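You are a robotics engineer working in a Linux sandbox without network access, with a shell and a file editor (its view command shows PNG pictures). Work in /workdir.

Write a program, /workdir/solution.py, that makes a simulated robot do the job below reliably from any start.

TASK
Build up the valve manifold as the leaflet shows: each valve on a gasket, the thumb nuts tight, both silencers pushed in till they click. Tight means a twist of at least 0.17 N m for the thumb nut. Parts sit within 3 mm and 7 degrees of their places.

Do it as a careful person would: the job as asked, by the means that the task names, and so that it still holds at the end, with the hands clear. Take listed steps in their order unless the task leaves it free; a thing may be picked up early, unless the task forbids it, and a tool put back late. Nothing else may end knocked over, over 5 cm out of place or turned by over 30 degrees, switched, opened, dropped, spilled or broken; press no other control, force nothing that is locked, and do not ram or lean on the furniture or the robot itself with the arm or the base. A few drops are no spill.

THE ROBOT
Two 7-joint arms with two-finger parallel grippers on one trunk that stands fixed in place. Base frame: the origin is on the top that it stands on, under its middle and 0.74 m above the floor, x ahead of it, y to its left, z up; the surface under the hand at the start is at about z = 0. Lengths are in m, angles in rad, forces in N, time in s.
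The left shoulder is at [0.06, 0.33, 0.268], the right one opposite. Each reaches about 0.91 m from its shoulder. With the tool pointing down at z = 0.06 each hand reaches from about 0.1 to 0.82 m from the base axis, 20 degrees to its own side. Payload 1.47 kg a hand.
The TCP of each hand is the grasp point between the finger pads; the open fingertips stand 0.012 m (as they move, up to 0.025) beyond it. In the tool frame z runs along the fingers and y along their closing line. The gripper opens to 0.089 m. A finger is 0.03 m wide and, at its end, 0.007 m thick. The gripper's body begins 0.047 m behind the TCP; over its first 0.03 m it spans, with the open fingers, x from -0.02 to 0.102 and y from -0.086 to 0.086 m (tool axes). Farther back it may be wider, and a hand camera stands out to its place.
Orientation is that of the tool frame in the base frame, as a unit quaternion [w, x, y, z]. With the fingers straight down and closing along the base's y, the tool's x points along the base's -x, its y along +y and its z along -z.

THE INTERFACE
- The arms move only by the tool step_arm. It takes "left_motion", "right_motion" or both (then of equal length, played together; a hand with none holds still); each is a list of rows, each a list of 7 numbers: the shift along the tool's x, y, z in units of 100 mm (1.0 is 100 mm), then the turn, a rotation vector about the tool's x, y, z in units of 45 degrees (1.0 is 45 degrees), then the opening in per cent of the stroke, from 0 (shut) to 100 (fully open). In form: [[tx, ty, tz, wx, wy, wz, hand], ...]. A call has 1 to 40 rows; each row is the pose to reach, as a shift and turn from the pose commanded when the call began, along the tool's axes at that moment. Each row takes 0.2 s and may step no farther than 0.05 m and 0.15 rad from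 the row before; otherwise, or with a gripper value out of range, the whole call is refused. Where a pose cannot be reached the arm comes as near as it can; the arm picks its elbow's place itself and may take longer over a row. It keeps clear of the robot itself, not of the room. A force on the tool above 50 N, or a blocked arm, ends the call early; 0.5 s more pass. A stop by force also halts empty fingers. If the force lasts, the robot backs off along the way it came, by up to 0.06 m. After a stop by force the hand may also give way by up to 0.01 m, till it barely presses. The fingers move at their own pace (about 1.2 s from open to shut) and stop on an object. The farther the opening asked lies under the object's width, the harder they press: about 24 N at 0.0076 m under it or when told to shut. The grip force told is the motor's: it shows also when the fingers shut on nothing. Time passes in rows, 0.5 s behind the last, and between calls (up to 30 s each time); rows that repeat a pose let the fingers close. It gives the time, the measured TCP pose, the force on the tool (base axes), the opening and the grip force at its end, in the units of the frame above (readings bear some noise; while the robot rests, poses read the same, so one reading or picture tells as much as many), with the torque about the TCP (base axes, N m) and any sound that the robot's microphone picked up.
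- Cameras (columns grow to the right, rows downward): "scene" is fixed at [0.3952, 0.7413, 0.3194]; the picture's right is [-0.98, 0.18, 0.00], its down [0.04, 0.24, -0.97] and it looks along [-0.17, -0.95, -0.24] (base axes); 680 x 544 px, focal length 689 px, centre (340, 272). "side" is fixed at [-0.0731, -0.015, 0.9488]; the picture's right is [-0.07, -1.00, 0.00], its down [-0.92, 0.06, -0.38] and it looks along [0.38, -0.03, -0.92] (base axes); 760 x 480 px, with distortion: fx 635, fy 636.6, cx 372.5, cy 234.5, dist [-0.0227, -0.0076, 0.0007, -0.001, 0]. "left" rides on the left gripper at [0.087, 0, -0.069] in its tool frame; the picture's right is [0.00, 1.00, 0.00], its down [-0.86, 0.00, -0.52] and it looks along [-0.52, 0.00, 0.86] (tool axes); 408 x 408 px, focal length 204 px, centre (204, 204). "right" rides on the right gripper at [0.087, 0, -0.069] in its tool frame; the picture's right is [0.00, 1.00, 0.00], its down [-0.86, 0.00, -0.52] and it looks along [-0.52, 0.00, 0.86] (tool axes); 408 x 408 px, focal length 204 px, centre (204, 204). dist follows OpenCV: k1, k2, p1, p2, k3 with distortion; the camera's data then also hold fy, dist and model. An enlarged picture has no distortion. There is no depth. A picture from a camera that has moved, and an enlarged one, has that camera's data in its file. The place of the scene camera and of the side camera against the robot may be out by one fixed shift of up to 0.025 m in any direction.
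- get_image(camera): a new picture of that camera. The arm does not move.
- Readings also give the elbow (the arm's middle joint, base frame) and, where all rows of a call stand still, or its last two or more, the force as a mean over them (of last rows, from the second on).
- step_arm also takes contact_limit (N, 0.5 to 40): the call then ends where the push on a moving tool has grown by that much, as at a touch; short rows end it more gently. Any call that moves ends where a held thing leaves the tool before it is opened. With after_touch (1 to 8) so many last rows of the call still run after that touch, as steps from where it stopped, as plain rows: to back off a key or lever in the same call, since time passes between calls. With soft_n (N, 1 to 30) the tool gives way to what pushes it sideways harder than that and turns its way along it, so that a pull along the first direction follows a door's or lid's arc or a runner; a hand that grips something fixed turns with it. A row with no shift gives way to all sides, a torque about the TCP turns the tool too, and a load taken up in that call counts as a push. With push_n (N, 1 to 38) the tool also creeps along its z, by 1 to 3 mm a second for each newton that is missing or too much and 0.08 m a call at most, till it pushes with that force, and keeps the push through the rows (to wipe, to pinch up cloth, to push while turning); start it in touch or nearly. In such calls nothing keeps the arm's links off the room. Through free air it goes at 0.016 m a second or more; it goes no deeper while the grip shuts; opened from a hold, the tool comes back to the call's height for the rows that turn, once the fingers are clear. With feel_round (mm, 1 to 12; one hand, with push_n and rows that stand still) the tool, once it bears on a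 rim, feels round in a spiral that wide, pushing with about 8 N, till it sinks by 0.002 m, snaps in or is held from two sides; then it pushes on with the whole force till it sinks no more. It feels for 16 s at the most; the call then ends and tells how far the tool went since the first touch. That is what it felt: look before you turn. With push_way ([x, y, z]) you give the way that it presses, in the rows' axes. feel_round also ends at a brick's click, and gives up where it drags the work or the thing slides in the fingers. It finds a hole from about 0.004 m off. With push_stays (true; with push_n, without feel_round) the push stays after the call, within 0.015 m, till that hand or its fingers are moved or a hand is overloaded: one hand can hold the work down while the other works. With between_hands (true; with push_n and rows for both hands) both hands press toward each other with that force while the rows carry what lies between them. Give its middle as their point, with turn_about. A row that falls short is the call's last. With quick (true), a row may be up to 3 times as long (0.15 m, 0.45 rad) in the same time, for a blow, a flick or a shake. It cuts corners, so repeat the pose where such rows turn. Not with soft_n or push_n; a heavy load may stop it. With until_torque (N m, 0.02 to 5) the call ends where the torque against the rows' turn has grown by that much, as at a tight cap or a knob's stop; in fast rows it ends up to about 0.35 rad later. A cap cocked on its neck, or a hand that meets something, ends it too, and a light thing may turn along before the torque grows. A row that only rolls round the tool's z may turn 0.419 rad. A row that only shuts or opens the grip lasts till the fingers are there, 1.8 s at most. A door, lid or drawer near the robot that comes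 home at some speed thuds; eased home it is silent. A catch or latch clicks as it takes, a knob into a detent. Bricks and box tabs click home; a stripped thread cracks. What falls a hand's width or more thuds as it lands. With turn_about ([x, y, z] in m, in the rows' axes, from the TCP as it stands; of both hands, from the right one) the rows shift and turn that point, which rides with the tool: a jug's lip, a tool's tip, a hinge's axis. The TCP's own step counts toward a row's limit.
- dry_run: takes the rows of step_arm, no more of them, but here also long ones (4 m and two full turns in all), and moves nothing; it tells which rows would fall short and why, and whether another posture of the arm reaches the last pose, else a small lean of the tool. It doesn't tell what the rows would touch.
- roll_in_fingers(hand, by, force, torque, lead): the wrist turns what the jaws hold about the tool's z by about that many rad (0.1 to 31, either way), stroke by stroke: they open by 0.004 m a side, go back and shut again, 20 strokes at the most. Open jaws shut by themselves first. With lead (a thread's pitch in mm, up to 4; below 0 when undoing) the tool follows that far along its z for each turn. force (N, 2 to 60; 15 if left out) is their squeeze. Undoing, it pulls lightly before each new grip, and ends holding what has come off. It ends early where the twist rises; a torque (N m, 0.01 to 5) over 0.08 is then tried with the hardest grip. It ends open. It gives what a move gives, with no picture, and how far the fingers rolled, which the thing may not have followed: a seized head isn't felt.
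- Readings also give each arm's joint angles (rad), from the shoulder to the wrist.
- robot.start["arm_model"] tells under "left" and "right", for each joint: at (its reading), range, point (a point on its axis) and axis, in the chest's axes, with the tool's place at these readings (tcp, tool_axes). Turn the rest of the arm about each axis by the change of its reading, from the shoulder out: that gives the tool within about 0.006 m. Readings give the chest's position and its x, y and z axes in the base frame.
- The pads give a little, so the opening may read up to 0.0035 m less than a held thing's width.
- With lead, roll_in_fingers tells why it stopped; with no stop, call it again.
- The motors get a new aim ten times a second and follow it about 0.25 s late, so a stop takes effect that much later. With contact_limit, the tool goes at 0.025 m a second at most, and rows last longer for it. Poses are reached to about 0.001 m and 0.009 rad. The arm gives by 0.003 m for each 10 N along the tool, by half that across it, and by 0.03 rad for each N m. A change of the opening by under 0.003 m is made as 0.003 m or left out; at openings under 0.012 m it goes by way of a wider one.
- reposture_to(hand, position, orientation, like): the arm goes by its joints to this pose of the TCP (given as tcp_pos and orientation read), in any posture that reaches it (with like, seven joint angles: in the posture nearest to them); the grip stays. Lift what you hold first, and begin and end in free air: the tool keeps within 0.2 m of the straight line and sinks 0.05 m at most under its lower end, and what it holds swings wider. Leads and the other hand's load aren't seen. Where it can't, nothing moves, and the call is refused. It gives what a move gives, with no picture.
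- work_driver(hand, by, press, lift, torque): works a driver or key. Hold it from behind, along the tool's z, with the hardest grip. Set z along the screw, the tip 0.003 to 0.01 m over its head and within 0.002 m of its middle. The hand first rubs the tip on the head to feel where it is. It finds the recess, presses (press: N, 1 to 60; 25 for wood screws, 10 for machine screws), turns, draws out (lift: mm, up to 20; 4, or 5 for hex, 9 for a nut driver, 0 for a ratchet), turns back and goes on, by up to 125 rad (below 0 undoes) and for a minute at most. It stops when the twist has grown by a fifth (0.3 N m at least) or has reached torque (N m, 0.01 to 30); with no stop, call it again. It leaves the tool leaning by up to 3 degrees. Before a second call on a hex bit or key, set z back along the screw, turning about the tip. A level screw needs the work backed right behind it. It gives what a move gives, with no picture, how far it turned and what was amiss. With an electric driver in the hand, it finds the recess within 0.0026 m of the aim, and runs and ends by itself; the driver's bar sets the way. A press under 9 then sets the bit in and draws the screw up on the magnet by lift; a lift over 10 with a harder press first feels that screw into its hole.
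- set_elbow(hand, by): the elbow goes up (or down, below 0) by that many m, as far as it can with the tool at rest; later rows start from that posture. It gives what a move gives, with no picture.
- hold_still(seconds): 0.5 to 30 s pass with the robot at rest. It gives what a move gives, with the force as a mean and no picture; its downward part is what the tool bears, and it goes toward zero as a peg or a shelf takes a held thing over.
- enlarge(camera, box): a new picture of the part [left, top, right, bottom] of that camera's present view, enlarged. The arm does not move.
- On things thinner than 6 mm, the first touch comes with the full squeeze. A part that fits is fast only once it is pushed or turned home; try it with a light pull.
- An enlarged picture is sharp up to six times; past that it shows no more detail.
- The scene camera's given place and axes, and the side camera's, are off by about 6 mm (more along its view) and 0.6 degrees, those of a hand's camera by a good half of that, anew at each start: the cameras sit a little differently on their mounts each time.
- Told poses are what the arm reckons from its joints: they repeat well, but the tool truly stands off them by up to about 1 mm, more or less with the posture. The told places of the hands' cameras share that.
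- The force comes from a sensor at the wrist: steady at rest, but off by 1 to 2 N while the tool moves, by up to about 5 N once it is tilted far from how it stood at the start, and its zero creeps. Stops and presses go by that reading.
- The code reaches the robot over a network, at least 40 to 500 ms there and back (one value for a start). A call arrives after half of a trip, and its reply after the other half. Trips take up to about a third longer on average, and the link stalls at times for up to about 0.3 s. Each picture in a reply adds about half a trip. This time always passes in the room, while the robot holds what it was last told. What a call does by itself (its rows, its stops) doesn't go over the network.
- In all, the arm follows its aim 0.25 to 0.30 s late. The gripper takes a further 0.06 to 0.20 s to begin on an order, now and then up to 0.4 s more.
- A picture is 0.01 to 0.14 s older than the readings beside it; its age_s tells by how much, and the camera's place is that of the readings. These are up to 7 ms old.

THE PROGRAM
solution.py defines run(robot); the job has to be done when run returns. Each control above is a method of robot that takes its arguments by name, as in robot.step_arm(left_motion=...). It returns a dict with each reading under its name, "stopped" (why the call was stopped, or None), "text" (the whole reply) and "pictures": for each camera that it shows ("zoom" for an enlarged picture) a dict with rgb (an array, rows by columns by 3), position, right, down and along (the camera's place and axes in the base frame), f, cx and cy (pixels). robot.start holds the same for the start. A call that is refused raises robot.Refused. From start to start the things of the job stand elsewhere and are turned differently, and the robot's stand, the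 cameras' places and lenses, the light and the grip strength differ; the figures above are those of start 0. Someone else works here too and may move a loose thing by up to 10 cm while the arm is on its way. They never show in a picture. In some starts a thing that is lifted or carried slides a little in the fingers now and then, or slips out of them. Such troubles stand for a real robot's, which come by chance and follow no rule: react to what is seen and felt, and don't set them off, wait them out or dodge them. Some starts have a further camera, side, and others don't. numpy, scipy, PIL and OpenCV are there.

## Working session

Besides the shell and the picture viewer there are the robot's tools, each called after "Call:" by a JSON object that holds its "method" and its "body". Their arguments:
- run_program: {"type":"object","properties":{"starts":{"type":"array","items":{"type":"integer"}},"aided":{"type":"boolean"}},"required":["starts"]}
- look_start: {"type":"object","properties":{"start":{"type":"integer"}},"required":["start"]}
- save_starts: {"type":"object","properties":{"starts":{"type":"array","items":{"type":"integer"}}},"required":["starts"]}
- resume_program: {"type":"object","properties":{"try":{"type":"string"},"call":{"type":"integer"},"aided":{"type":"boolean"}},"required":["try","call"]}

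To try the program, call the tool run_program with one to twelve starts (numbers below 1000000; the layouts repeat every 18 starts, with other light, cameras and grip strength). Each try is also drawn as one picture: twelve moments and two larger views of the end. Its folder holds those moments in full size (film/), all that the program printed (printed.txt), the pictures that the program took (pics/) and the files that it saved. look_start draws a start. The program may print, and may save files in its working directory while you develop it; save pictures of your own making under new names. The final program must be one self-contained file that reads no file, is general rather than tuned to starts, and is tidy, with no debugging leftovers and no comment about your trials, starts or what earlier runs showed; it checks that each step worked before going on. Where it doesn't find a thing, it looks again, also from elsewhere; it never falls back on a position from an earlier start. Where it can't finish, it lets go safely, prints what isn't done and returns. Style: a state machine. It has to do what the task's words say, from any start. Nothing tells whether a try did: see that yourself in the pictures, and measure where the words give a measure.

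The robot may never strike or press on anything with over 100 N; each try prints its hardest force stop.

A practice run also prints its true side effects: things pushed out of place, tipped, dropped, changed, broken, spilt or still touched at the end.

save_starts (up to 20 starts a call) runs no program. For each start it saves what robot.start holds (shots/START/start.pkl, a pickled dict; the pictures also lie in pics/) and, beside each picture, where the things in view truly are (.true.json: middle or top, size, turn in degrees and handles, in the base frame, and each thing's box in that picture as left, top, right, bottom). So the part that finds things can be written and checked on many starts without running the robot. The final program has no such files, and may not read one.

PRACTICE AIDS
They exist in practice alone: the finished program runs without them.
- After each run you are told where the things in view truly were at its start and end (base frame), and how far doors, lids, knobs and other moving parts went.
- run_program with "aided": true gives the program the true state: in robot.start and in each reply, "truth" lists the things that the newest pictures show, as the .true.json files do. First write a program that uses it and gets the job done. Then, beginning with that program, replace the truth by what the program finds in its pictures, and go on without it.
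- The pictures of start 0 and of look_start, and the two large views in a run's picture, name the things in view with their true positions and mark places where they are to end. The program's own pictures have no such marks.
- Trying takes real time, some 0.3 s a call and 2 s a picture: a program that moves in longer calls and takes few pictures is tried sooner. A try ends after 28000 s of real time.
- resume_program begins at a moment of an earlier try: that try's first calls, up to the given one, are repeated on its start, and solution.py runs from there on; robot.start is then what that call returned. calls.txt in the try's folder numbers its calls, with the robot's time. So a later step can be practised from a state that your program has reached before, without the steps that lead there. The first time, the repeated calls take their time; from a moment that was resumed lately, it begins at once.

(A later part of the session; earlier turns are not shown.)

```bash
cd /workdir && cat src/a_core.py
```

```text
"""Builds the valve manifold: gaskets, valves, thumb nuts, silencers.

Each hand calibrates its camera on the port pattern of the manifold. Parts are
found by colour and shape, measured by fitting edge models to enlarged
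pictures (where they lie, in the fingers and in place), and seated by feel.
"""
import heapq
import itertools
from dataclasses import dataclass, field
from enum import Enum, auto
from functools import cache, cached_property
from typing import Callable

import cv2
import numpy as np
from scipy.optimize import least_squares
from scipy.spatial import cKDTree
from scipy.spatial.transform import Rotation

MM = 1e-3
DEG = np.pi / 180


class Trouble(Exception):
    """A step did not work out."""


class OutOfReach(Trouble):
    """The arm reaches none of the poses that would do."""


# ------------------------------------------------------------------ poses (4 x 4)

def pose(rotation=np.eye(3), position=(0, 0, 0)):
    T = np.eye(4)
    T[:3, :3], T[:3, 3] = rotation, position
    return T


def shift(x=0.0, y=0.0, z=0.0):
    return pose(position=(x, y, z))


def turn(x=0.0, y=0.0, z=0.0):
    return pose(Rotation.from_rotvec([x, y, z]).as_matrix())


def nudge(v):
    """The pose of a shift v[:3] and a rotation vector v[3:]."""
    return pose(Rotation.from_rotvec(v[3:6]).as_matrix(), v[:3])


def as_vector(T):
    return np.r_[T[:3, 3], Rotation.from_matrix(T[:3, :3]).as_rotvec()]


def inv(T):
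    return pose(T[:3, :3].T, -T[:3, :3].T @ T[:3, 3])


def place(T, points):
    return np.asarray(points, float) @ T[:3, :3].T + T[:3, 3]


def wrap(angle):
    return (angle + np.pi) % (2 * np.pi) - np.pi


def unit(v):
    return v / (np.linalg.norm(v, axis=-1, keepdims=True) + 1e-12)


def flat(x, y, z, yaw=0.0):
    return shift(x, y, z) @ turn(z=yaw)


def alike(A, B):
    way = as_vector(inv(A) @ B)
    return np.linalg.norm(way[:3]) < 8 * MM and np.linalg.norm(way[3:]) < 0.4


def raised(T, by):
    return shift(z=by) @ T


DOWN = turn(y=np.pi)


def tool_pose(position, yaw=0.0, tilt=0.0):
    """Fingers down, looking along yaw; a tilt above 0 brings the camera over the fingers."""
    return flat(*position, yaw) @ DOWN @ turn(y=tilt)


# ------------------------------------------------------------------ the gripper

STROKE = 0.0889
FINGER_HALF_WIDTH = 15 * MM
LENS_F, LENS_SIZE = 204.3, 408
ELBOW_ROOM = 0.45  # farther out to its side, an elbow may meet the wall
PARKING, HUB = (0.32, 0.44, 0.28), (0.33, 0.12, 0.2)  # y toward the hand's own side
LENS_MOUNT = pose(np.array([[0, -0.855, -0.5186], [1, 0, 0], [0, -0.5186, 0.855]]), (0.087, 0, -0.07))


def tool_yaw(T):
    return np.arctan2(-T[0, 1], T[1, 1])


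def tool_tilt(T):
    return np.arctan2(T[2, 0], -T[2, 2])


def looking_at(point, distance, yaw, tilt):
    """The tool pose whose camera looks straight at the point."""
    T = tool_pose((0, 0, 0), yaw, tilt)
    return shift(*(point - place(T @ LENS_MOUNT, (0, 0, distance)))) @ T


def fingertip(opening):
    """How far the fingertips stand beyond the TCP; they swing on 55 mm links."""
    return np.sqrt(0.055 ** 2 - (0.0355 - (STROKE - opening) / 2) ** 2) - 0.030


def finger_boxes(opening):
    """The fingers as boxes: (low corner, high corner) in the tool frame."""
    inner, tip, half, boxes = opening / 2, fingertip(opening), FINGER_HALF_WIDTH, []
    for side in (-1, 1):
        for thick, low, high in ((0.008, tip - 0.008, tip), (0.012, tip - 0.04, tip - 0.008),
                                 (0.022, tip - 0.05, tip - 0.04), (0.038, -0.05, tip - 0.05)):
            y = sorted((side * inner, side * (inner + thick)))
            boxes.append(((-half, y[0], low), (half, y[1], high)))
    return boxes


def body_boxes(opening):
    """The gripper's body, its camera and the wrist."""
    half = max(opening / 2 + 0.042, 0.06)
    return [((-0.02, -half, -0.2), (0.045, half, -0.047)), ((0, -0.04, -0.15), (0.105, 0.04, -0.047)),
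            ((-0.06, -0.06, -0.32), (0.06, 0.06, -0.1))]


def lowest(tool, boxes):
    return place(tool, [corner for box in boxes for corner in itertools.product(*zip(*box))])[:, 2].min()


def gap_to(points, boxes):
    """How near the points come to the boxes; below 0 for a point within one."""
    low, high = np.transpose(boxes, (1, 0, 2))
    points = points[np.all((points > low.min(0) - 0.01) & (points < high.max(0) + 0.01), 1), None]
    beyond = np.maximum(low - points, points - high)
    return (np.linalg.norm(np.maximum(beyond, 0), axis=2) + np.minimum(beyond.max(2), 0)).min(initial=1)


def clearance(tool, opening, obstacles, floor=0.0):
    """How near the hand comes to the table and the obstacles (points). The fingers may touch what is no higher than floor."""
    local, body = place(inv(tool), obstacles), body_boxes(opening)
    return min(gap_to(local[obstacles[:, 2] > floor + 1.5 * MM], finger_boxes(opening)),
               gap_to(local, body) - 4 * MM, lowest(tool, body) - 4 * MM)


# ------------------------------------------------------------------ the arm

class Arm:
    """The joints of one arm. Along straight lines its elbow wanders, so long moves go to a posture worked out here."""

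    def __init__(self, model, chest, side):
        self.chest, self.side, self.zero = chest, side, np.array(model["at"])
        self.points, self.axes = np.array(model["point"]), unit(np.array(model["axis"]))
        self.low, self.high = np.array(model["range"]).T
        self.tool = pose(np.array(model["tool_axes"]).T, model["tcp"])

    def forward(self, joints):
        """The tool's pose, and a point and the axis of each joint."""
        T, points, axes = self.chest, [], []
        turns = Rotation.from_rotvec(self.axes * (joints - self.zero)[:, None]).as_matrix()
        for point, axis, rotation in zip(self.points, self.axes, turns):
            points.append(place(T, point))
            axes.append(T[:3, :3] @ axis)
            T = T @ pose(rotation, point - rotation @ point)
        return T @ self.tool, np.array(points), np.array(axes)

    def solve(self, target, joints):
        """From these joints on, those that reach the pose with the third one kept as it is; or None."""
        ease = np.array([1, 1, 0, 1, 1, 1, 3])
        for _ in range(30):
            T, points, axes = self.forward(joints)
            error = np.r_[target[:3, 3] - T[:3, 3], 0.25 * as_vector(target @ inv(T))[3:]]
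            if np.linalg.norm(error) < 0.5 * MM:
                return joints
            slopes = np.c_[np.cross(axes, T[:3, 3] - points), 0.25 * axes] * ease[:, None]
            joints = joints + ease * (slopes @ np.linalg.solve(slopes.T @ slopes + (1e-5 + 0.5 * error @ error) * np.eye(6), error))
        return None

    def elbow_out(self, joints):
        return self.side * self.forward(joints)[1][3, 1]

    def strain(self, joints):
        """The cost of how near this posture is to the limits of the arm and how far its elbow leans."""
        if joints is None:
            return np.inf
        shoulder, elbow, wrist = self.forward(joints)[1][[1, 3, 5]]
        aside = abs(unit(np.cross(wrist - shoulder, (0, 0, 1))) @ (elbow - shoulder))
        margins = np.r_[np.minimum(joints - self.low, self.high - joints), joints[1] + 1.3, joints[3] - 0.4, 3.11 - joints[3],
                        3 * (ELBOW_ROOM - self.side * elbow[1]), 3 * (0.22 - aside)]
        if margins.min() < 0.03:
            return np.inf
        return 30 * np.sum(np.maximum(0.25 - margins, 0) ** 2) + aside / 0.1 + abs(joints[6]) / 6

    def posture(self, first, then):
        """The easiest posture in the first pose from which the arm can go straight on to the other, as (strain, joints)."""
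        x, y, _ = first[:3, 3] - place(self.chest, self.points[0])
        best = np.inf, None
        for swivel in (0, 0.5, -0.5, 1, -1, 1.5, -1.5):
            if abs(swivel) >= best[0]:
                break
            joints = self.solve(first, np.array([-self.side * np.arctan2(y, x) - swivel, -0.2, swivel, 2.3, 0, 1.2, 0]))
            if joints is not None:
                joints[6] = wrap(joints[6])
                strain = abs(swivel) / 2 + max(self.strain(joints), self.strain(self.solve(then, joints)))
                best = min(best, (strain, joints), key=lambda pair: pair[0])
        return best


# ------------------------------------------------------------------ pictures

def behind(points, eye, low, high, margin):
    """Which points a block, grown by margin, hides from the eye."""
    rays = points - eye + 1e-12
    a, b = (np.subtract(low, margin) - eye) / rays, (np.add(high, margin) - eye) / rays
    enter, leave = np.minimum(a, b).max(-1), np.maximum(a, b).min(-1)
    return (enter < leave) & (enter < 1) & (leave > 0)


def hidden(points, eye, screens):
    """Which points the screens, blocks given as (frame, corners), hide from the eye."""
    return np.any([behind(place(inv(T), points), place(inv(T), eye), *box, 0.5 * MM) for T, box in screens], 0)


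class View:
    """One picture of a hand camera, with the corrected place of that camera."""

    def __init__(self, picture, correction, tool, opening):
        self.rgb = picture["rgb"].astype(np.float32)
        self.f, self.centre = picture["f"], np.array([picture["cx"], picture["cy"]])
        axes = Rotation.from_matrix(np.stack([picture["right"], picture["down"], picture["along"]], 1))
        self.told = pose(axes.as_matrix(), picture["position"])
        self.camera = self.told @ correction
        self.screens = [(tool, box) for box in finger_boxes(opening) + body_boxes(STROKE)[:1]]

    @property
    def eye(self):
        return self.camera[:3, 3]

    def depth(self, points):
        return (np.asarray(points) - self.eye) @ self.camera[:3, 2]

    def project(self, points):
        local = place(inv(self.camera), points)
        return self.centre + self.f * local[..., :2] / np.maximum(local[..., 2:], 1e-3)

    def on_level(self, pixels, z):
        """Where the rays of these pixels meet the level z."""
        xy = (np.asarray(pixels, float) - self.centre) / self.f
        rays = np.concatenate([xy, np.ones_like(xy[..., :1])], -1) @ self.camera[:3, :3].T
        return self.eye + rays * (z - self.eye[2]) / np.minimum(rays[..., 2:], -0.05)

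    def sees(self, points):
        """Which points are in the picture and not behind the gripper or another screen."""
        pixels = self.project(points)
        within = np.all((pixels > 2) & (pixels < np.array(self.rgb.shape[1::-1]) - 2), -1)
        return within & (self.depth(points) > 0.01) & ~hidden(points, self.eye, self.screens)

    def at(self, pixels, image=None):
        """The values of the picture, or of an image of its size, at these pixels."""
        image = self.rgb if image is None else image
        grid = (np.asarray(pixels) - 0.5).astype(np.float32)
        rows = grid.reshape(-1, grid.shape[-2], 2)
        values = cv2.remap(image, rows[..., 0], rows[..., 1], cv2.INTER_LINEAR, borderMode=cv2.BORDER_REPLICATE)
        return values.reshape(grid.shape[:-1] + image.shape[2:])


class Hand:
    """One arm with its gripper and camera. Moves are given as poses in the base frame."""

    def __init__(self, robot, name, readings, room):
        self.robot, self.name, self.readings, self.room = robot, name, readings, room
        self.side = 1 if name == "left" else -1
        chest = pose(np.transpose(readings["chest axes"]), readings["chest position"])
        self.arm = Arm(readings["arm_model"][name], chest, self.side)
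        self.out_of_reach = []        # poses that the arm turned out not to reach
        self.correction = np.eye(4)   # of the camera's told place
        self.manifold = None          # as this hand's camera and joints measure it
        self.load = None              # the part in the fingers, with its pose in the tool frame
        self.opening = self.width
        self.resync()

    def reading(self, what):
        return self.readings[f"{self.name}_{what}"]

    @property
    def tcp(self):
        w, x, y, z = self.reading("orientation")
        return pose(Rotation.from_quat([x, y, z, w]).as_matrix(), self.reading("tcp_pos"))

    @property
    def width(self):
        return self.reading("grip_width")

    @property
    def joints(self):
        return np.array(self.reading("joint angles"))

    def call(self, control, **arguments):
        try:
            reply = getattr(self.robot, control)(**arguments)
        except self.robot.Refused as refusal:
            raise Trouble(f"{control} was refused: {refusal}") from None
        self.readings.update({key: value for key, value in reply.items() if key != "pictures"})
        return reply

    def resync(self, sure=True):
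        """After a call that moves the commanded pose by itself, it is taken from the readings; a push leaves it some mm beyond them."""
        self.aim, self.samples = self.tcp, int(sure)

    def rows_to(self, targets, step, spin):
        """Rows along straight lines through the targets, as poses."""
        poses, last = [], self.aim
        for target in targets:
            way = as_vector(inv(last) @ target)
            count = int(max(np.linalg.norm(way[:3]) / step, np.linalg.norm(way[3:]) / spin) + 0.999)
            poses += [last @ nudge(way * (i + 1) / count) for i in range(count)]
            last = target
        return poses or [last]

    def row(self, target):
        way = as_vector(inv(self.aim) @ target)
        return [*(way[:3] * 10), *(way[3:] / (np.pi / 4)), float(np.clip(100 * self.opening / STROKE, 0, 100))]

    def play(self, poses, **options):
        """Plays the poses as rows. Gives the reply of the last call made."""
        for first in range(0, len(poses), 40):
            part = poses[first:first + 40]
            reply = self.call("step_arm", **{f"{self.name}_motion": [self.row(T) for T in part]}, **options)
            if reply["stopped"] or "push_n" in options:
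                self.resync(sure=bool(reply["stopped"]))
                break
            self.aim = part[-1]
        return reply

    def go(self, *targets, step=0.04, spin=0.14, settle=2):
        """Moves through free air."""
        poses = self.rows_to(targets, step, spin)
        reply = self.play(poses + poses[-1:] * settle)
        if reply["stopped"]:
            raise Trouble(f"the {self.name} hand was stopped: {reply['stopped']}")
        error = as_vector(inv(self.aim) @ self.tcp)
        if np.linalg.norm(error[:3]) > (6 if self.samples else 12) * MM or np.linalg.norm(error[3:]) > 3 * DEG:
            self.resync()
            raise Trouble(f"the {self.name} hand fell short of its pose")
        if settle or not self.samples:  # The joints stop in small steps around the commanded pose, so the readings' mean tells it.
            self.samples = min(self.samples + 1, 6)
            self.aim = self.aim @ nudge(error / self.samples)

    def headroom(self, T):
        """How far above all parts the hand and its load are in this pose."""
        load = place(T, self.load.points)[:, 2].min() if self.load else 1
        return min(lowest(T, finger_boxes(self.opening) + body_boxes(self.opening)), load) - self.room.clear_height

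    def lifted(self, T, more=0.0):
        return raised(T, max(0.0, more - self.headroom(T)))

    def strain(self, target):
        """The cost of travelling to the target; endless if the arm doesn't reach it."""
        if any(alike(target, T) for T in self.out_of_reach):
            return np.inf
        return self.arm.posture(self.lifted(target), target)[0]

    def swings_clear(self, start, end):
        """Whether the way through the joints from one posture to the other keeps hand and elbow off the room."""
        for joints in np.linspace(start, end, 15)[1:-1]:
            T = self.arm.forward(joints)[0]
            if (self.headroom(T) < -10 * MM or clearance(T, self.opening, self.room.fixed) < 0
                    or self.arm.elbow_out(joints) > max(ELBOW_ROOM + 0.02, self.arm.elbow_out(start))):
                return False
        return True

    def swing_over(self, target):
        """Goes up, and through the joints to above the target. Tells whether it found a way."""
        for more in np.arange(0, 0.2, 0.025):
            start, end = self.lifted(self.aim, more), self.lifted(target, more)
            first, last = self.arm.solve(start, self.joints), self.arm.posture(end, target)[1]
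            if first is not None and last is not None and self.swings_clear(first, last):
                break
        else:
            return False
        self.go(start, settle=0)
        qx, qy, qz, qw = Rotation.from_matrix(end[:3, :3]).as_quat()
        try:
            reply = self.call("reposture_to", hand=self.name, position=list(end[:3, 3]), orientation=[qw, qx, qy, qz], like=list(last))
        except Trouble:
            return False
        self.resync()
        if reply["stopped"]:
            raise Trouble(f"the {self.name} hand was stopped: {reply['stopped']}")
        return True

    def travel(self, target, above=0.0, settle=2):
        """Goes across all parts and comes down to above the target. Tells whether the arm reaches the target."""
        hub = tool_pose(np.multiply(HUB, (1, self.side, 1)), self.side * np.pi)
        if self.strain(target) < np.inf and (self.swing_over(target) or self.swing_over(hub) and self.swing_over(target)):
            if "fall short" not in self.call("dry_run", **{f"{self.name}_motion": [self.row(target)]})["text"]:
                self.go(raised(target, above), settle=settle)
                return True
        self.out_of_reach.append(target)
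        return False

    def reach(self, options, above=0.0, settle=2):
        """Travels to the cheapest of the options, which are (costs, target, ...), and gives it without its costs.

        The costs may be lazy: they are worked out one by one, as long as their option may be the cheapest.
        """
        queue = [(0.0, number, itertools.chain(costs, map(self.strain, option[:1])), option) for number, (costs, *option) in enumerate(options)]
        while queue and queue[0][0] < np.inf:
            total, number, costs, option = heapq.heappop(queue)
            cost = next(costs, None)
            if cost is not None:
                heapq.heappush(queue, (total + cost, number, costs, option))
            elif self.travel(option[0], above, settle):
                return option
        raise OutOfReach(f"the {self.name} arm reaches none of the poses that would do")

    def park(self):
        self.out_of_reach.clear()
        self.reach([([], tool_pose(np.multiply(PARKING, (1, self.side, 1)), self.side * yaw * DEG)) for yaw in (90, 45, 135)], settle=0)

    def feel(self, target, force, step=2 * MM):
        """Moves toward the target until the push has grown by force. Tells whether it touched."""
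        return bool(self.play(self.rows_to([target], step, 0.05), contact_limit=force)["stopped"])

    def grip(self, opening):
        self.opening = opening
        self.play([self.aim])

    def look(self, point=None, radius=None):
        """A picture of the hand's camera, enlarged to a ball around the point if one is given."""
        if point is None:
            picture = self.call("get_image", camera=self.name)["pictures"][self.name]
        else:
            x, y, z = place(inv(self.tcp @ LENS_MOUNT @ self.correction), point)
            z = max(z, 0.02)
            half = int(np.clip(LENS_F * radius * np.hypot(z, np.hypot(x, y)) / z ** 2, LENS_SIZE / 12, LENS_SIZE / 2))
            u, v = (int(np.clip(LENS_SIZE / 2 + LENS_F * c / z, half, LENS_SIZE - half)) for c in (x, y))
            picture = self.call("enlarge", camera=self.name, box=[u - half, v - half, u + half, v + half])["pictures"]["zoom"]
        return View(picture, self.correction, self.tcp, self.width)


# ------------------------------------------------------------------ edge models

def edges(points, along, across, sign):
    """Edge samples as rows: point, direction of the edge, way to its dark side, 1 if that side is known."""
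    points = np.asarray(points, float)
    return np.c_[points, np.broadcast_to(along, points.shape), np.broadcast_to(across, points.shape), np.full(len(points), sign)]


def ring(x, y, z, radius, dark=None, count=16, arc=(0, 2 * np.pi)):
    """A level circle, in mm; dark is "in", "out" or None."""
    a = arc[0] + (np.arange(count) + 0.5) / count * (arc[1] - arc[0])
    out = np.c_[np.cos(a), np.sin(a), np.zeros(count)]
    return edges((np.array([x, y, z]) + radius * out) * MM, np.cross([0, 0, 1], out), -out if dark == "in" else out, dark is not None)


def line(start, end, dark=(0, 0, 0), spacing=2.5):
    """A straight edge, in mm; dark is the way to its dark side."""
    start, end = np.array(start, float), np.array(end, float)
    count = max(2, int(np.linalg.norm(end - start) / spacing))
    points = start + (end - start) * ((np.arange(count) + 0.5) / count)[:, None]
    return edges(points * MM, unit(end - start), dark, any(dark))


def frame(x0, x1, y, z, dark=1):
    """A level rectangle, in mm, dark outside (1), inside (-1) or either (0)."""
    return np.vstack([line((x0, -y, z), (x1, -y, z), (0, -dark, 0)), line((x0, y, z), (x1, y, z), (0, dark, 0)),
                      line((x0, -y, z), (x0, y, z), (-dark, 0, 0)), line((x1, -y, z), (x1, y, z), (dark, 0, 0))])


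def edge_normals(view, samples, T):
    """The samples' pixels, the directions of their edges in the picture and the ways to their dark sides."""
    points = place(T, samples[:, :3])
    pixels = view.project(points)
    along = unit(view.project(points + 1e-4 * samples[:, 3:6] @ T[:3, :3].T) - pixels)
    across = view.project(points + 1e-4 * samples[:, 6:9] @ T[:3, :3].T) - pixels
    normals = along[:, ::-1] * [1, -1]
    return pixels, along, normals * np.where(np.sum(normals * across, 1) < 0, -1, 1)[:, None]


def find_edges(view, channel, samples, T, reach):
    """Seeks each visible sample's edge across its image. Gives samples, normals, pixels found and contrasts."""
    samples = samples[view.sees(place(T, samples[:, :3]))]
    if not len(samples):
        return samples, np.zeros((0, 2)), np.zeros((0, 2)), np.zeros(0)
    pixels, along, normals = edge_normals(view, samples, T)
    span = max(reach * view.f / view.depth(T[:3, 3]), 2.5)
    offsets = np.linspace(-span, span, 25)
    gap = max(1.0, span / 12)
    smooth = cv2.GaussianBlur(view.rgb, (0, 0), 0.8 * gap)
    probes = pixels[:, None] + offsets[:, None] * normals[:, None]
    drop = sum(view.at(probes - gap * normals[:, None] + k * along[:, None], smooth)
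               - view.at(probes + gap * normals[:, None] + k * along[:, None], smooth) for k in (-1.5, 0, 1.5)) / 3
    strength = np.where(samples[:, 9:] > 0, drop @ channel, np.linalg.norm(drop, axis=2) / np.sqrt(3))
    peak = (strength[:, 1:-1] >= strength[:, :-2]) & (strength[:, 1:-1] > strength[:, 2:])
    best = 1 + np.argmax(np.where(peak, strength[:, 1:-1], 0) * (1 - 0.6 * (offsets[1:-1] / span) ** 2), 1)
    rows = np.arange(len(best))
    before, top, after = (strength[rows, best + k] for k in (-1, 0, 1))
    fine = np.clip(0.5 * (before - after) / np.minimum(before - 2 * top + after, -1e-6), -0.5, 0.5)
    found = pixels + (offsets[best] + fine * (offsets[1] - offsets[0]))[:, None] * normals
    return samples, normals, found, np.where(peak[rows, best - 1], top, 0)


@dataclass
class Fit:
    pose: np.ndarray
    share: float = 0.0  # of the model's visible edge samples that were found
    count: int = 1      # of these samples

    @property
    def merit(self):
        """Of two poses that fit alike, the better one explains more of the picture."""
        return self.count * (self.share - 0.5)


def fit_edges(views, model, channel, guess, slack, reaches=(3, 2, 1, 0.6), faint=3.0):
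    """Moves the guessed pose until the model's edges lie on those in the views.

    model gives the edge samples for an eye in the part's frame. slack is how far the guess may be
    out, along (mm) and about (degrees) the part's axes.
    """
    slack = np.array(slack) * np.repeat([MM, DEG], 3) + 1e-7
    v = np.zeros(6)

    def misses(v, matches):
        T = guess @ nudge(v)
        return np.concatenate([np.sum((view.project(place(T, s[:, :3])) - found) * normals, 1)
                               * view.depth(place(T, s[:, :3])) / view.f for view, (s, normals, found, _) in matches])

    for reach in reaches:
        T = guess @ nudge(v)
        matches = [(view, find_edges(view, channel, model(place(inv(T), view.eye)), T, reach * MM)) for view in views]
        contrast = np.concatenate([match[3] for _, match in matches])
        if np.sum(contrast > faint) < 10:
            return Fit(T)
        trust = np.clip(contrast / faint - 0.7, 0, 1)
        for width in np.array([0.6, 0.3, 0.2, 0.2]) * reach * MM:
            miss = misses(v, matches)
            slopes = np.stack([(misses(v + 1e-5 * e, matches) - miss) / 1e-5 for e in np.eye(6)], 1)
            weights = trust / (1 + (miss / width) ** 2) ** 2 / (2 * width) ** 2
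            v = v - np.linalg.solve(slopes.T @ (weights[:, None] * slopes) + np.diag(slack ** -2),
                                    slopes.T @ (weights * miss) + v / slack ** 2)
    pixel = np.concatenate([view.depth(place(T, match[0][:, :3])) / view.f for view, match in matches])
    return Fit(guess @ nudge(v), np.mean((contrast > faint) & (np.abs(misses(v, matches)) < 0.3 * MM + 0.5 * pixel)), len(contrast))


GREY = np.full(3, 1 / 3)
```

```bash
cd /workdir && cat src/b_manifold.py src/c_parts.py
```

```text
# ------------------------------------------------------------------ the manifold
# Its frame: origin at the foot of the middle stud, x away from the fittings, y toward station 1.

MANIFOLD_TOP = 33.5 * MM
STATIONS = (50, 0, -50)
EXHAUSTS = (104, -104)
STUD_HEIGHT = 42 * MM
STATION_PORTS = [(x, y) for x in (-11, 11, 21) for y in (-5, 5)]
PORTS = np.array([(x, y + station, 0) for station in STATIONS for x, y in STATION_PORTS]) * MM


def port_spots(view):
    """The pixels of round black spots on bare metal that have the size of the manifold's ports."""
    scale = view.f / max(view.eye[2] - MANIFOLD_TOP, 0.05)
    around = cv2.medianBlur(view.rgb.astype(np.uint8), 2 * int(7 * MM * scale) + 3).astype(np.float32) + 1
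    shade = cv2.GaussianBlur(view.rgb.mean(2), (0, 0), 0.6) / around.mean(2)
    window = np.ones((2 * int(3 * MM * scale) + 1,) * 2, np.uint8)
    deepest = cv2.erode(shade, window)
    darkness = np.where((deepest < 0.7) & (around.min(2) > 0.7 * around.max(2)), 0.5 * (1 + deepest) - shade, -0.2)
    dark = cv2.resize(darkness, None, fx=3, fy=3, interpolation=cv2.INTER_CUBIC) > 0
    spots = []
    for outline in cv2.findContours(dark.astype(np.uint8), cv2.RETR_LIST, cv2.CHAIN_APPROX_NONE)[0]:
        if not 12 < len(outline) < 600:
            continue
        rim = view.on_level((outline[:, 0] + 0.5) / 3, MANIFOLD_TOP)[:, :2]
        middle = rim.mean(0)
        a, b, _ = np.linalg.lstsq(np.c_[2 * (rim - middle), np.ones(len(rim))], np.sum((rim - middle) ** 2, 1), rcond=None)[0]
        radii = np.linalg.norm(rim - middle - (a, b), axis=1)
        if 1.5 * MM < radii.mean() < 2.5 * MM + 0.5 / scale and radii.std() < 0.1 * MM + 0.15 / scale:
            spots.append(view.project(np.r_[middle + (a, b), MANIFOLD_TOP]))
    return np.reshape(spots, (-1, 2))


def match_ports(spots, near=None):
    """Lays the port pattern on spots (x, y). Gives the manifold's pose and (spot, port) pairs, or None."""
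    best = (12 if near is None else 7, None)  # unless its place is known, all three stations have to show
    spots, ports = spots[:, 0] + 1j * spots[:, 1], PORTS[:, 0] + 1j * PORTS[:, 1]
    for i, j in itertools.permutations(range(len(spots)), 2):
        for pitch in (6, 12):
            factor = (spots[j] - spots[i]) / (ports[pitch] - ports[0])
            if abs(abs(factor) - 1) > 0.12:
                continue
            for k in range(len(ports) - pitch):
                origin = spots[i] - factor * ports[k]
                if near is not None and abs(origin - complex(*near[:2, 3])) > 20 * MM:
                    continue
                gaps = np.abs(spots[:, None] - origin - factor * ports)
                hits = gaps.min(1) < 1.5 * MM
                worth = hits.sum() - gaps.min(1)[hits].mean() / (2 * MM)
                if worth > best[0]:
                    pairs = np.c_[np.flatnonzero(hits), gaps.argmin(1)[hits]]
                    best = (worth, (flat(origin.real, origin.imag, MANIFOLD_TOP, np.angle(factor)), pairs))
    return best[1]


def sight_ports(view, near=None):
    """The manifold's rough pose in this view, with the pixels of the ports seen and their places on it."""
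    pixels = port_spots(view)
    match = match_ports(view.on_level(pixels, MANIFOLD_TOP), near)
    return match and (match[0], pixels[match[1][:, 0]], PORTS[match[1][:, 1]])


def solve_camera(sightings, rough):
    """The camera's offset from its told place and the manifold's pose, from (view, pixels, ports) sightings."""
    def manifold(x):
        return rough @ nudge(x[6:])

    def misses(x):
        rows = [x[:3] / (4 * MM), x[3:6] / (0.5 * DEG), [x[8] / (1 * MM)], x[9:11] / (0.15 * DEG)]
        for view, pixels, ports in sightings:
            view.camera = view.told @ nudge(x[:6])
            points = place(manifold(x), ports)
            rows.append((view.on_level(pixels, points[:, 2:]) - points)[:, :2].ravel() / (0.4 * MM))
        return np.concatenate(rows)

    solution = least_squares(misses, np.zeros(12), x_scale=1e-3, loss="soft_l1", f_scale=1.5)
    return nudge(solution.x[:6]), manifold(solution.x), np.std(misses(solution.x)[9:]) * 0.4 * MM


# ------------------------------------------------------------------ the parts
# Their frames: origin in the middle of the underside (of gasket and valve: under the stud hole),
# z up as built in, x away from the pin hole. Their shapes are given in mm.

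GASKET_THICK, VALVE_HEIGHT, NUT_WIDTH, STEM_LENGTH = 3 * MM, 28 * MM, 24 * MM, 14.5 * MM
TRAY_HALF, TRAY_FLOOR, TRAY_RIM = np.array([74.5, 92]) * MM, 5 * MM, 12 * MM
HUES = {"red": 10, "yellow": 46, "green": 130, "blue": 220}
CHROMA = {"red": np.array([1, -0.7, -0.3]), "blue": np.array([-0.8, -0.2, 1]),
          "green": np.array([-0.7, 1, -0.3]), "yellow": np.array([0.6, 0.4, -1])}
MANIFOLD_BODY, FITTINGS = ((-36, -122, -27), (36, 122, 0)), [((-50, y - 13, -27), (-36, y + 13, -8)) for y in STATIONS]
GASKET_BODY, VALVE_BODY, SOLENOID = ((-32, -13, 0), (32, 13, 3)), ((-32, -13, 0), (32, 13, 28)), ((32, -12, 2), (54, 12, 26))
NUT_PROFILE = ((0, 6, 7), (6.4, 15.6, 11.7))  # low, high, radius
SILENCER_PROFILE = ((1, 14.5, 3.9), (14.5, 22.5, 7.6), (22.5, 49, 7.5))
X, Y, Z = np.eye(3)


def block(low, high, eye, coloured=True, spacing=2.5):
    """The edges of a block that the eye sees; beyond the outline of a coloured one there is less colour."""
    limits, found = np.array([low, high], float), [np.zeros((0, 10))]
    for a, b in ((0, 1), (1, 2), (2, 0)):
        for i, j in itertools.product((0, 1), repeat=2):
            ways = np.array([(X, Y, Z)[a] * (2 * i - 1), (X, Y, Z)[b] * (2 * j - 1)])
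            start, end = limits.copy()
            start[a], start[b] = end[a], end[b] = limits[i, a], limits[j, b]
            facing = ways @ unit(eye / MM - (start + end) / 2)
            if facing.max() > 0.15 and facing.min() < 0.02:
                found.append(line(start, end, ways[facing.argmin()] * coloured, spacing))
            elif facing.min() > 0.15 and coloured:
                found.append(line(start, end))
    return np.vstack(found)


def faces_seen(eye, top):
    """The height of the top or of the underside, if the eye sees it well enough."""
    return [z for z, way in ((top, 1), (0, -1)) if way * unit(eye / MM - z * Z)[2] > 0.2]


def flanks(low, high, radius, eye):
    """The two lines that bound a cylinder as the eye sees it."""
    angles = np.arctan2(eye[1], eye[0]) + np.array([-1, 1]) * np.arccos(min(radius * MM / (np.hypot(*eye[:2]) + 1e-9), 0.85))
    return np.vstack([line((x, y, low), (x, y, high), spacing=1.5) for x, y in radius * np.c_[np.cos(angles), np.sin(angles)]])


def gasket_edges(eye):
    holes = [(0, 0, 3.45), (-22, 0, 2.95)] + [(x, y, 2.25) for x, y in STATION_PORTS]
    return np.vstack([block(*GASKET_BODY, eye)] + [ring(x, y, z, r, "in", 12) for x, y, r in holes for z in faces_seen(eye, 3)])


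def valve_edges(eye):
    found = [block(*VALVE_BODY, eye), block(*SOLENOID, eye, False, 6)]
    for z in faces_seen(eye, 28):
        found += [ring(0, 0, z, 3.65, "in", 20), ring(-22, 0, z, 3.15, "in", 20)] + [frame(14.1, 30.4, 10.2, z, -1)] * (z > 0)
    found = np.vstack(found)
    for box in (VALVE_BODY, SOLENOID):
        found = found[~behind(found[:, :3], eye, *np.multiply(box, MM), -0.3 * MM)]
    return found


def nut_edges(eye):
    found = [ring(0, 0, z, 3.3, None, 28) for z in faces_seen(eye, 16)]
    for low, high, radius in NUT_PROFILE:
        found += [ring(0, 0, z, radius, None, int(2.8 * radius)) for z in (low, high)] + [flanks(low, high, radius, eye)]
    found = np.vstack(found)
    rays = found[:, None, :3] / MM + unit(eye - found[:, None, :3]) * np.arange(1, 25, 1.5)[:, None]
    radii, heights = np.hypot(rays[..., 0], rays[..., 1]), rays[..., 2]
    hidden = [(radii < radius - 0.3) & (low < heights) & (heights < high) for low, high, radius in NUT_PROFILE]
    return found[~np.any(hidden, (0, 2))]


def silencer_edges(eye):
    """The outline of the turned body as the eye sees it, and the line between its black and white."""
    x, y, height = eye / MM
    toward, distance = np.arctan2(y, x), max(np.hypot(x, y), 9)
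    near, far = (toward - 1.3, toward + 1.3), (toward + np.pi - 1.3, toward + np.pi + 1.3)
    found = [ring(0, 0, 22.5, 7.5, None, 14, near), ring(0, 0, 51, 6, None, 12, far if height > 51 else near)]
    if height < 14.5 + 0.5 * distance:
        found.append(ring(0, 0, 0, 3, None, 8, near if height > 0 else far))
    for low, high, radius in SILENCER_PROFILE:
        under_collar = np.clip(7 * (height - high) / distance, 0, 11) if high < 15 else 0
        found.append(flanks(low, high - under_collar, radius, eye))
    return np.vstack(found)


def manifold_edges(eye):
    """Those of its top that the valves leave free."""
    outline = frame(-36.1, 35.7, 121.7, 0, 0)[::2]
    return np.vstack([outline[(np.abs(outline[:, 1]) > 75 * MM) | (outline[:, 0] < 0)]] + [ring(0, y, 0, 4.6, "in", 30) for y in EXHAUSTS]
                     + [ring(x, y, 0, 3.5, None, 8) for x in (-28, 28) for y in (-114, 114)])


def grid(xs, ys, zs):
    return np.array(list(itertools.product(xs, ys, zs)), float) * MM


def skin(low, high, spacing=4.5):
    """Points all over the faces of a block."""
    points = grid(*(np.unique(np.linspace(a, b, int((b - a) / spacing) + 2)) for a, b in zip(low, high)))
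    return points[np.any(np.isclose(points / MM, low) | np.isclose(points / MM, high), 1)]


def slab(x0, x1, y0, y1, z, spacing=4.5):
    return skin((x0, y0, z), (x1, y1, z), spacing)


def circles(radius, *heights):
    return np.vstack([ring(0, 0, z, radius, count=int(2 * radius))[:, :3] for z in heights])


@dataclass
class Grip:
    """Where the pads may close on a part (mm): along which of its axes, over what width and how far past the point."""
    point: tuple
    axis: np.ndarray
    width: float
    depths: tuple
    cost: float = 0.0


@dataclass(eq=False)
class Kind:
    name: str
    edges: Callable
    colour: str        # or None, for bare metal and for black and white
    bulk: np.ndarray   # points all over it
    middle: np.ndarray
    rests: list        # how it may lie on a flat top: (its axis that points up, regrips that it is then from being built in)
    grips: list
    lowest_finger: float  # the level that the fingers may reach down to when it is built in

    @property
    def is_round(self):
        return self.colour is None

    @property
    def channel(self):
        """The mix of colours in which its edges show best."""
        return CHROMA.get(self.colour, GREY)

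    @property
    def good_share(self):
        """The share of its edges that shows in a close view if its pose is right."""
        return 0.6 if self.is_round else 0.75

    def rest_height(self, rotation):
        """How high its middle is above what it lies on."""
        return -((self.bulk - self.middle) @ rotation[2]).min()


GASKET = Kind("gasket", gasket_edges, "red", skin(*GASKET_BODY), 1.5 * MM * Z, [(Z, 0), (-Z, 0)],
              [Grip((x, 0, 1.5), Y, 26, (4.5,), abs(x) / 6) for x in (0, -18, 18)] + [Grip((0, 0, 1.5), X, 64, (4.5,), 3)], -7 * MM)
VALVES = {colour: Kind(f"{colour} valve", valve_edges, colour, np.vstack([skin(*VALVE_BODY), skin(*SOLENOID)]), 14 * MM * Z,
                       [(Z, 0), (X, 1), (-X, 1.3), (Y, 2), (-Y, 2), (-Z, 2)],
                       [Grip((x, 0, z), axis, width, depths, abs(x) / 8) for x in (0, -16, 16)
                        for z, axis, width, depths in ((18, Y, 26, (10, 6)), (14, Z, 28, (7,)))]
                       + [Grip((11, 0, 14), X, 86, (7,), 3)], -8 * MM)
          for colour in ("blue", "yellow", "green")}
NUT = Kind("thumb nut", nut_edges, None, np.vstack([circles(7, 0, 16), circles(12, 6, 11, 16)]), 10 * MM * Z,
           [(Z, 0), (X, 1), (-X, 1), (-Z, 2)], [Grip((0, 0, 11.5), Y, 24, (6.5, 3.5)), Grip((0, 0, 14), Y, 24, (6,), 1)], -9 * MM)
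SILENCER = Kind("silencer", silencer_edges, None, np.vstack([circles(4, *range(0, 15, 3)), circles(8, *range(15, 52, 3))]), 30 * MM * Z,
                [(X, 0), (-X, 0)],
                [Grip((0, 0, z), Y, 15.5, (6.5, 3.5), ((z - 35) / 12) ** 2) for z in range(14, 51, 4)] + [Grip((0, 0, 25.5), Z, 51, (6, 3.5), 3)],
                13 * MM)
KINDS = [GASKET, *VALVES.values(), NUT, SILENCER]
MANIFOLD = Kind("manifold", manifold_edges, "metal",
                np.vstack([skin(*MANIFOLD_BODY, 6), *(skin(*box, 6) for box in FITTINGS), frame(-50, 50, 132, -27.5)[:, :3],
                           grid((-3, 3), np.add.outer(STATIONS, (-3, 3)).ravel(), range(6, 43, 6)), grid([-22], STATIONS, (6, 12))]),
                0 * Z, [], [], 0)


@dataclass(eq=False)
class Part:
    kind: Kind
    pose: np.ndarray
    views: list = field(default_factory=list)  # in which it was found
    sureness: float = 1.0

    @property
    def points(self):
        return place(self.pose, self.kind.bulk)

    @property
    def middle(self):
        return place(self.pose, self.kind.middle)

    def covers(self, point, view):
        """Whether the point lies within the part's outline in this view."""
        outline = cv2.convexHull(view.project(self.points).astype(np.float32))
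        return cv2.pointPolygonTest(outline, tuple(view.project(point)), True) > -3


# ------------------------------------------------------------------ finding parts

def ramp(value, zero, one):
    return np.clip((value - zero) / (one - zero), 0, 1).astype(np.float32)


def coloured(view, colour):
    """Which pixels have this colour."""
    hue, saturation, value = cv2.split(cv2.cvtColor(cv2.GaussianBlur(view.rgb, (0, 0), 0.6) / 255, cv2.COLOR_RGB2HSV))
    return (saturation > 0.36) & (value > 0.16) & (np.abs((hue - HUES[colour] + 180) % 360 - 180) < (36 if HUES[colour] > 90 else 18))


def disc(radius):
    return cv2.getStructuringElement(cv2.MORPH_ELLIPSE, (2 * int(radius + 0.5) + 1,) * 2)


class Outlines:
    """For each pixel of a view and each of 16 directions: whether an edge lies near it, of any sort or with its dark side that way."""

    def __init__(self, view, channel, point):
        self.view, self.scale = view, MM * view.f / view.depth(point)
        smooth = cv2.GaussianBlur(np.log(view.rgb + 25), (0, 0), max(0.8, 0.4 * self.scale))
        down, right = np.multiply(np.gradient(smooth, axis=(0, 1)), self.scale)
        across = [right * np.cos(a) + down * np.sin(a) for a in np.arange(16) * np.pi / 8]
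        sizes, signed = [np.linalg.norm(slope, axis=2) / np.sqrt(3) for slope in across[:8]], [-slope @ channel for slope in across]
        strengths = [sizes[k % 8] - 2 * sizes[(k + 4) % 8] for k in range(16)] + [signed[k] - 2 * np.abs(signed[k - 4]) for k in range(16)]
        self.maps = np.array([cv2.GaussianBlur(cv2.dilate(ramp(strength, 0.008, 0.035), disc(self.scale)), (0, 0), 0.6 * self.scale)
                              for strength in strengths])

    def match(self, kind, rotation, middles):
        """The share of the part's edge samples that show if it lies turned like this, for each place of its middle; and their count."""
        view, T = self.view, pose(rotation, middles.mean(0)) @ shift(*-kind.middle)
        samples = kind.edges(place(inv(T), view.eye))
        normals = edge_normals(view, samples, T)[2]
        layers = np.round(np.arctan2(normals[:, 1], normals[:, 0]) * 8 / np.pi).astype(int) % 16 + 16 * samples[:, 9].astype(int)
        offsets, shares = (samples[:, :3] - kind.middle) @ rotation.T, np.full(len(middles), float(len(samples) > 30))
        for stride in (len(samples) // 16, 1) if shares.any() else ():
            alive = shares > 0.45
            pixels = np.clip(view.project(middles[alive, None] + offsets[::stride]), 0, len(view.rgb) - 1).astype(int)
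            shares[alive] = self.maps[layers[::stride], pixels[..., 1], pixels[..., 0]].mean(1)
        return shares, len(samples)


def upward(axis):
    """The least turn that brings this axis of a part upright."""
    return turn(x=np.pi) if axis[2] < -0.999 else nudge(np.r_[0, 0, 0, unit(np.cross(axis, Z)) * np.arccos(axis[2])])


def attitudes(kind, strewn):
    """The rotations to try: how the part is laid out or, if strewn, any way that it may have fallen."""
    if kind.is_round:
        leans = np.arange(0, 181, 22.5) if strewn else (0, 90, 180) if kind is NUT else (0, 90)
        poses = [turn(z=yaw) @ turn(y=angle * DEG) for angle in leans
                 for yaw in np.linspace(0, 2 * np.pi, int(np.sin(angle * DEG) * (19 if kind is NUT else 35)) + 1, False)]
    else:
        rolls = (range(-60, 61, 30) if strewn else [0]) if kind is GASKET else range(0, 360, 30 if strewn else 180)
        poses = [turn(z=yaw * DEG) @ turn(y=pitch * DEG) @ turn(x=roll * DEG) for yaw in range(0, 360, 10) for roll in rolls
                 for pitch in ((0, -25, 25) if strewn and roll % 90 == 0 else [0])]
        if strewn and kind is not GASKET:
            poses += [turn(z=yaw * DEG) @ upward(end) for yaw in range(0, 360, 15) for end in (X, -X)]
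    return [T[:3, :3] for T in poses]


def best_fit(views, kind, guesses, slack, enough=1.0, favour=0.0):
    """Fits the part from one guess after another, until a large enough share of its edges is found. The first is ahead by favour."""
    fits = []
    for guess in guesses:
        fits.append(fit_edges(views, kind.edges, kind.channel, guess, np.multiply(slack, (1, 1, 1, 1, 1, not kind.is_round))))
        if fits[-1].share >= enough:
            break
    return max(fits, key=lambda fit: fit.merit + favour * fit.count * (fit is fits[0]))


def measure(views, kind, guesses, rise, tilt):
    """Fits a loose part, whose height may be out by rise (mm) and whose lean by tilt (degrees)."""
    fits = [best_fit(views, kind, [T], (np.abs(T[:3, :3].T) @ [[4, tilt], [4, tilt], [rise, 10]]).T.ravel()) for T in guesses]
    return max(fits, key=lambda fit: fit.merit)


def hunches(view, kind, floor, strewn):
    """Where parts of this kind may lie, as (share of edges near their places, part); floor gives the height of what they lie on."""
    outlines = Outlines(view, kind.channel, view.on_level(np.full(2, len(view.rgb) / 2), 0.02))

    def around(image, radius):
        patch = disc(radius * outlines.scale)
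        return cv2.filter2D(image.astype(np.float32), -1, patch / patch.sum())[::2, ::2]

    if kind.is_round:
        likely = (around(coloured(view, "yellow"), 6) < 0.45) & (around(outlines.maps[:16].max(0), 14) > 0.25)
    else:
        likely = around(coloured(view, kind.colour), 10) > 0.45
    pixels = 2 * np.argwhere(likely)[:, ::-1] + 0.5
    pixels = pixels[view.sees(view.on_level(pixels, 0.02))]
    tiles = pixels // 68 @ (1, 100)
    for here in (pixels[tiles == tile] for tile in np.unique(tiles)):
        resting = cache(lambda rise: view.on_level(here, floor(view, here, rise)[:, None] + rise))
        for rotation in attitudes(kind, strewn):
            middles = resting(round(kind.rest_height(rotation), 3))
            shares = outlines.match(kind, rotation, middles)[0]
            while shares.max() > 0.6:
                best = shares.argmax()
                yield shares[best], Part(kind, pose(rotation, middles[best]) @ shift(*-kind.middle), [view])
                shares[np.linalg.norm(middles - middles[best], axis=1) < 15 * MM] = 0


def survey(view, kinds, floor, strewn=False):
    """The parts that seem to be in the view, the surest first."""
    found = []
    for kind in kinds:
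        guesses = sorted(hunches(view, kind, floor, strewn), key=lambda hunch: -hunch[0])
        for _ in range(6):
            if guesses:
                score, part = guesses[0]
                gaps = np.linalg.norm([other.middle - part.middle for _, other in guesses], axis=1)
                rivals = [other.pose for (_, other), gap in zip(guesses, gaps) if gap < 8 * MM][:3]
                fit = measure([view], kind, rivals, 3 if kind.is_round else 15, 10 if strewn else 1)
                part.pose, part.sureness = fit.pose, (score + fit.share) / 2
                found.append(part)
                guesses = [guess for guess, gap in zip(guesses, gaps) if gap > 15 * MM]
    parts = []
    for part in sorted(found, key=lambda part: -part.sureness):
        if part.sureness > 0.6 and not any(other.covers(part.middle, view) for other in parts):
            parts.append(part)
    return parts


def locate(part, strewn=False):
    """Seeks the part about the ray of the view that found it, and fits it to all its views."""
    kind, far, aside = part.kind, part.views[0], 9 if strewn else 2
    ray = far.on_level(far.project(part.middle), part.middle[2] + np.arange(-30, 36, 2)[:, None] * MM)
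    places = (ray[:, None] + slab(-aside, aside, -aside, aside, 0, 2.1)).reshape(-1, 3)
    all_outlines, guesses = [Outlines(view, kind.channel, part.middle) for view in part.views], []
    for rotation in attitudes(kind, strewn):
        middles = places[places[:, 2] > kind.rest_height(rotation) - 3 * MM]
        merits = np.zeros(len(middles))
        for outlines in all_outlines:
            if len(middles):
                shares, count = outlines.match(kind, rotation, middles)
                middles, merits = middles[shares > 0.45], (merits + count * (shares - 0.5))[shares > 0.45]
        if len(middles):
            guesses.append((merits.max(), pose(rotation, middles[merits.argmax()]) @ shift(*-kind.middle)))
    guesses.sort(key=lambda guess: -guess[0])
    poses = [T for _, T in guesses[:20 if strewn else 4]]
    return measure(part.views, kind, poses + [part.pose] * (strewn or not poses), 4, 12 if strewn else 1)


def relocate_manifold(view, was):
    """Fits the manifold where it was, unless it fits clearly better elsewhere within a hand's width."""
    outlines, places, guesses = Outlines(view, GREY, was[:3, 3]), place(was, slab(-110, 110, -110, 110, 0, 2.1)), []
    for yaw in range(-30, 31):
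        rotation = (was @ turn(z=yaw * DEG))[:3, :3]
        shares = outlines.match(MANIFOLD, rotation, places)[0]
        guesses.append((shares.max(), pose(rotation, places[shares.argmax()])))
    guesses.sort(key=lambda guess: -guess[0])
    here, there = (best_fit([view], MANIFOLD, poses, (3, 3, 0, 0, 0, 2)) for poses in ([was], [T for _, T in guesses[:3]]))
    return there if there.share > here.share + 0.1 else here


def blobs(mask):
    """The outlines of the mask's patches, largest first."""
    outlines = cv2.findContours(mask.astype(np.uint8), cv2.RETR_EXTERNAL, cv2.CHAIN_APPROX_NONE)[0]
    return sorted((outline[:, 0] for outline in outlines), key=cv2.contourArea, reverse=True)


def find_tray(view):
    """The pose of the yellow tray, if all of it is in the view."""
    for outline in blobs(coloured(view, "yellow"))[:1]:
        rim = view.on_level(outline + 0.5, TRAY_RIM)[:, :2]
        corners = cv2.boxPoints(cv2.minAreaRect(rim.astype(np.float32)))
        short, long = sorted(corners[1:3] - corners[:2], key=np.linalg.norm)
        if np.allclose([np.linalg.norm(short), np.linalg.norm(long)], 2 * TRAY_HALF, atol=8 * MM):
            return flat(*corners.mean(0), 0, np.arctan(short[1] / short[0]))
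    return None


def valve_order(view, manifold):
    """The valves' colours from left to right, from the largest drawing that has all three in a row, or None."""
    found = []
    for colour in VALVES:
        drawn = [(colour, view.on_level(outline.mean(0), 0.03), cv2.contourArea(outline)) for outline in blobs(coloured(view, colour))]
        found.append([blob for blob in drawn if blob[1][0] > manifold[0, 3] + 0.12 and blob[2] > 20][:5])
    for triple in sorted(itertools.product(*found), key=lambda triple: -min(blob[2] for blob in triple)):
        colours, (left, middle, right), _ = zip(*sorted(triple, key=lambda blob: -blob[1][1]))
        span = left - right
        if 0.02 < span[1] < 0.09 and abs(span[0]) < 0.6 * span[1] and np.linalg.norm((left + right) / 2 - middle) < 0.2 * span[1]:
            return colours
    return None
```

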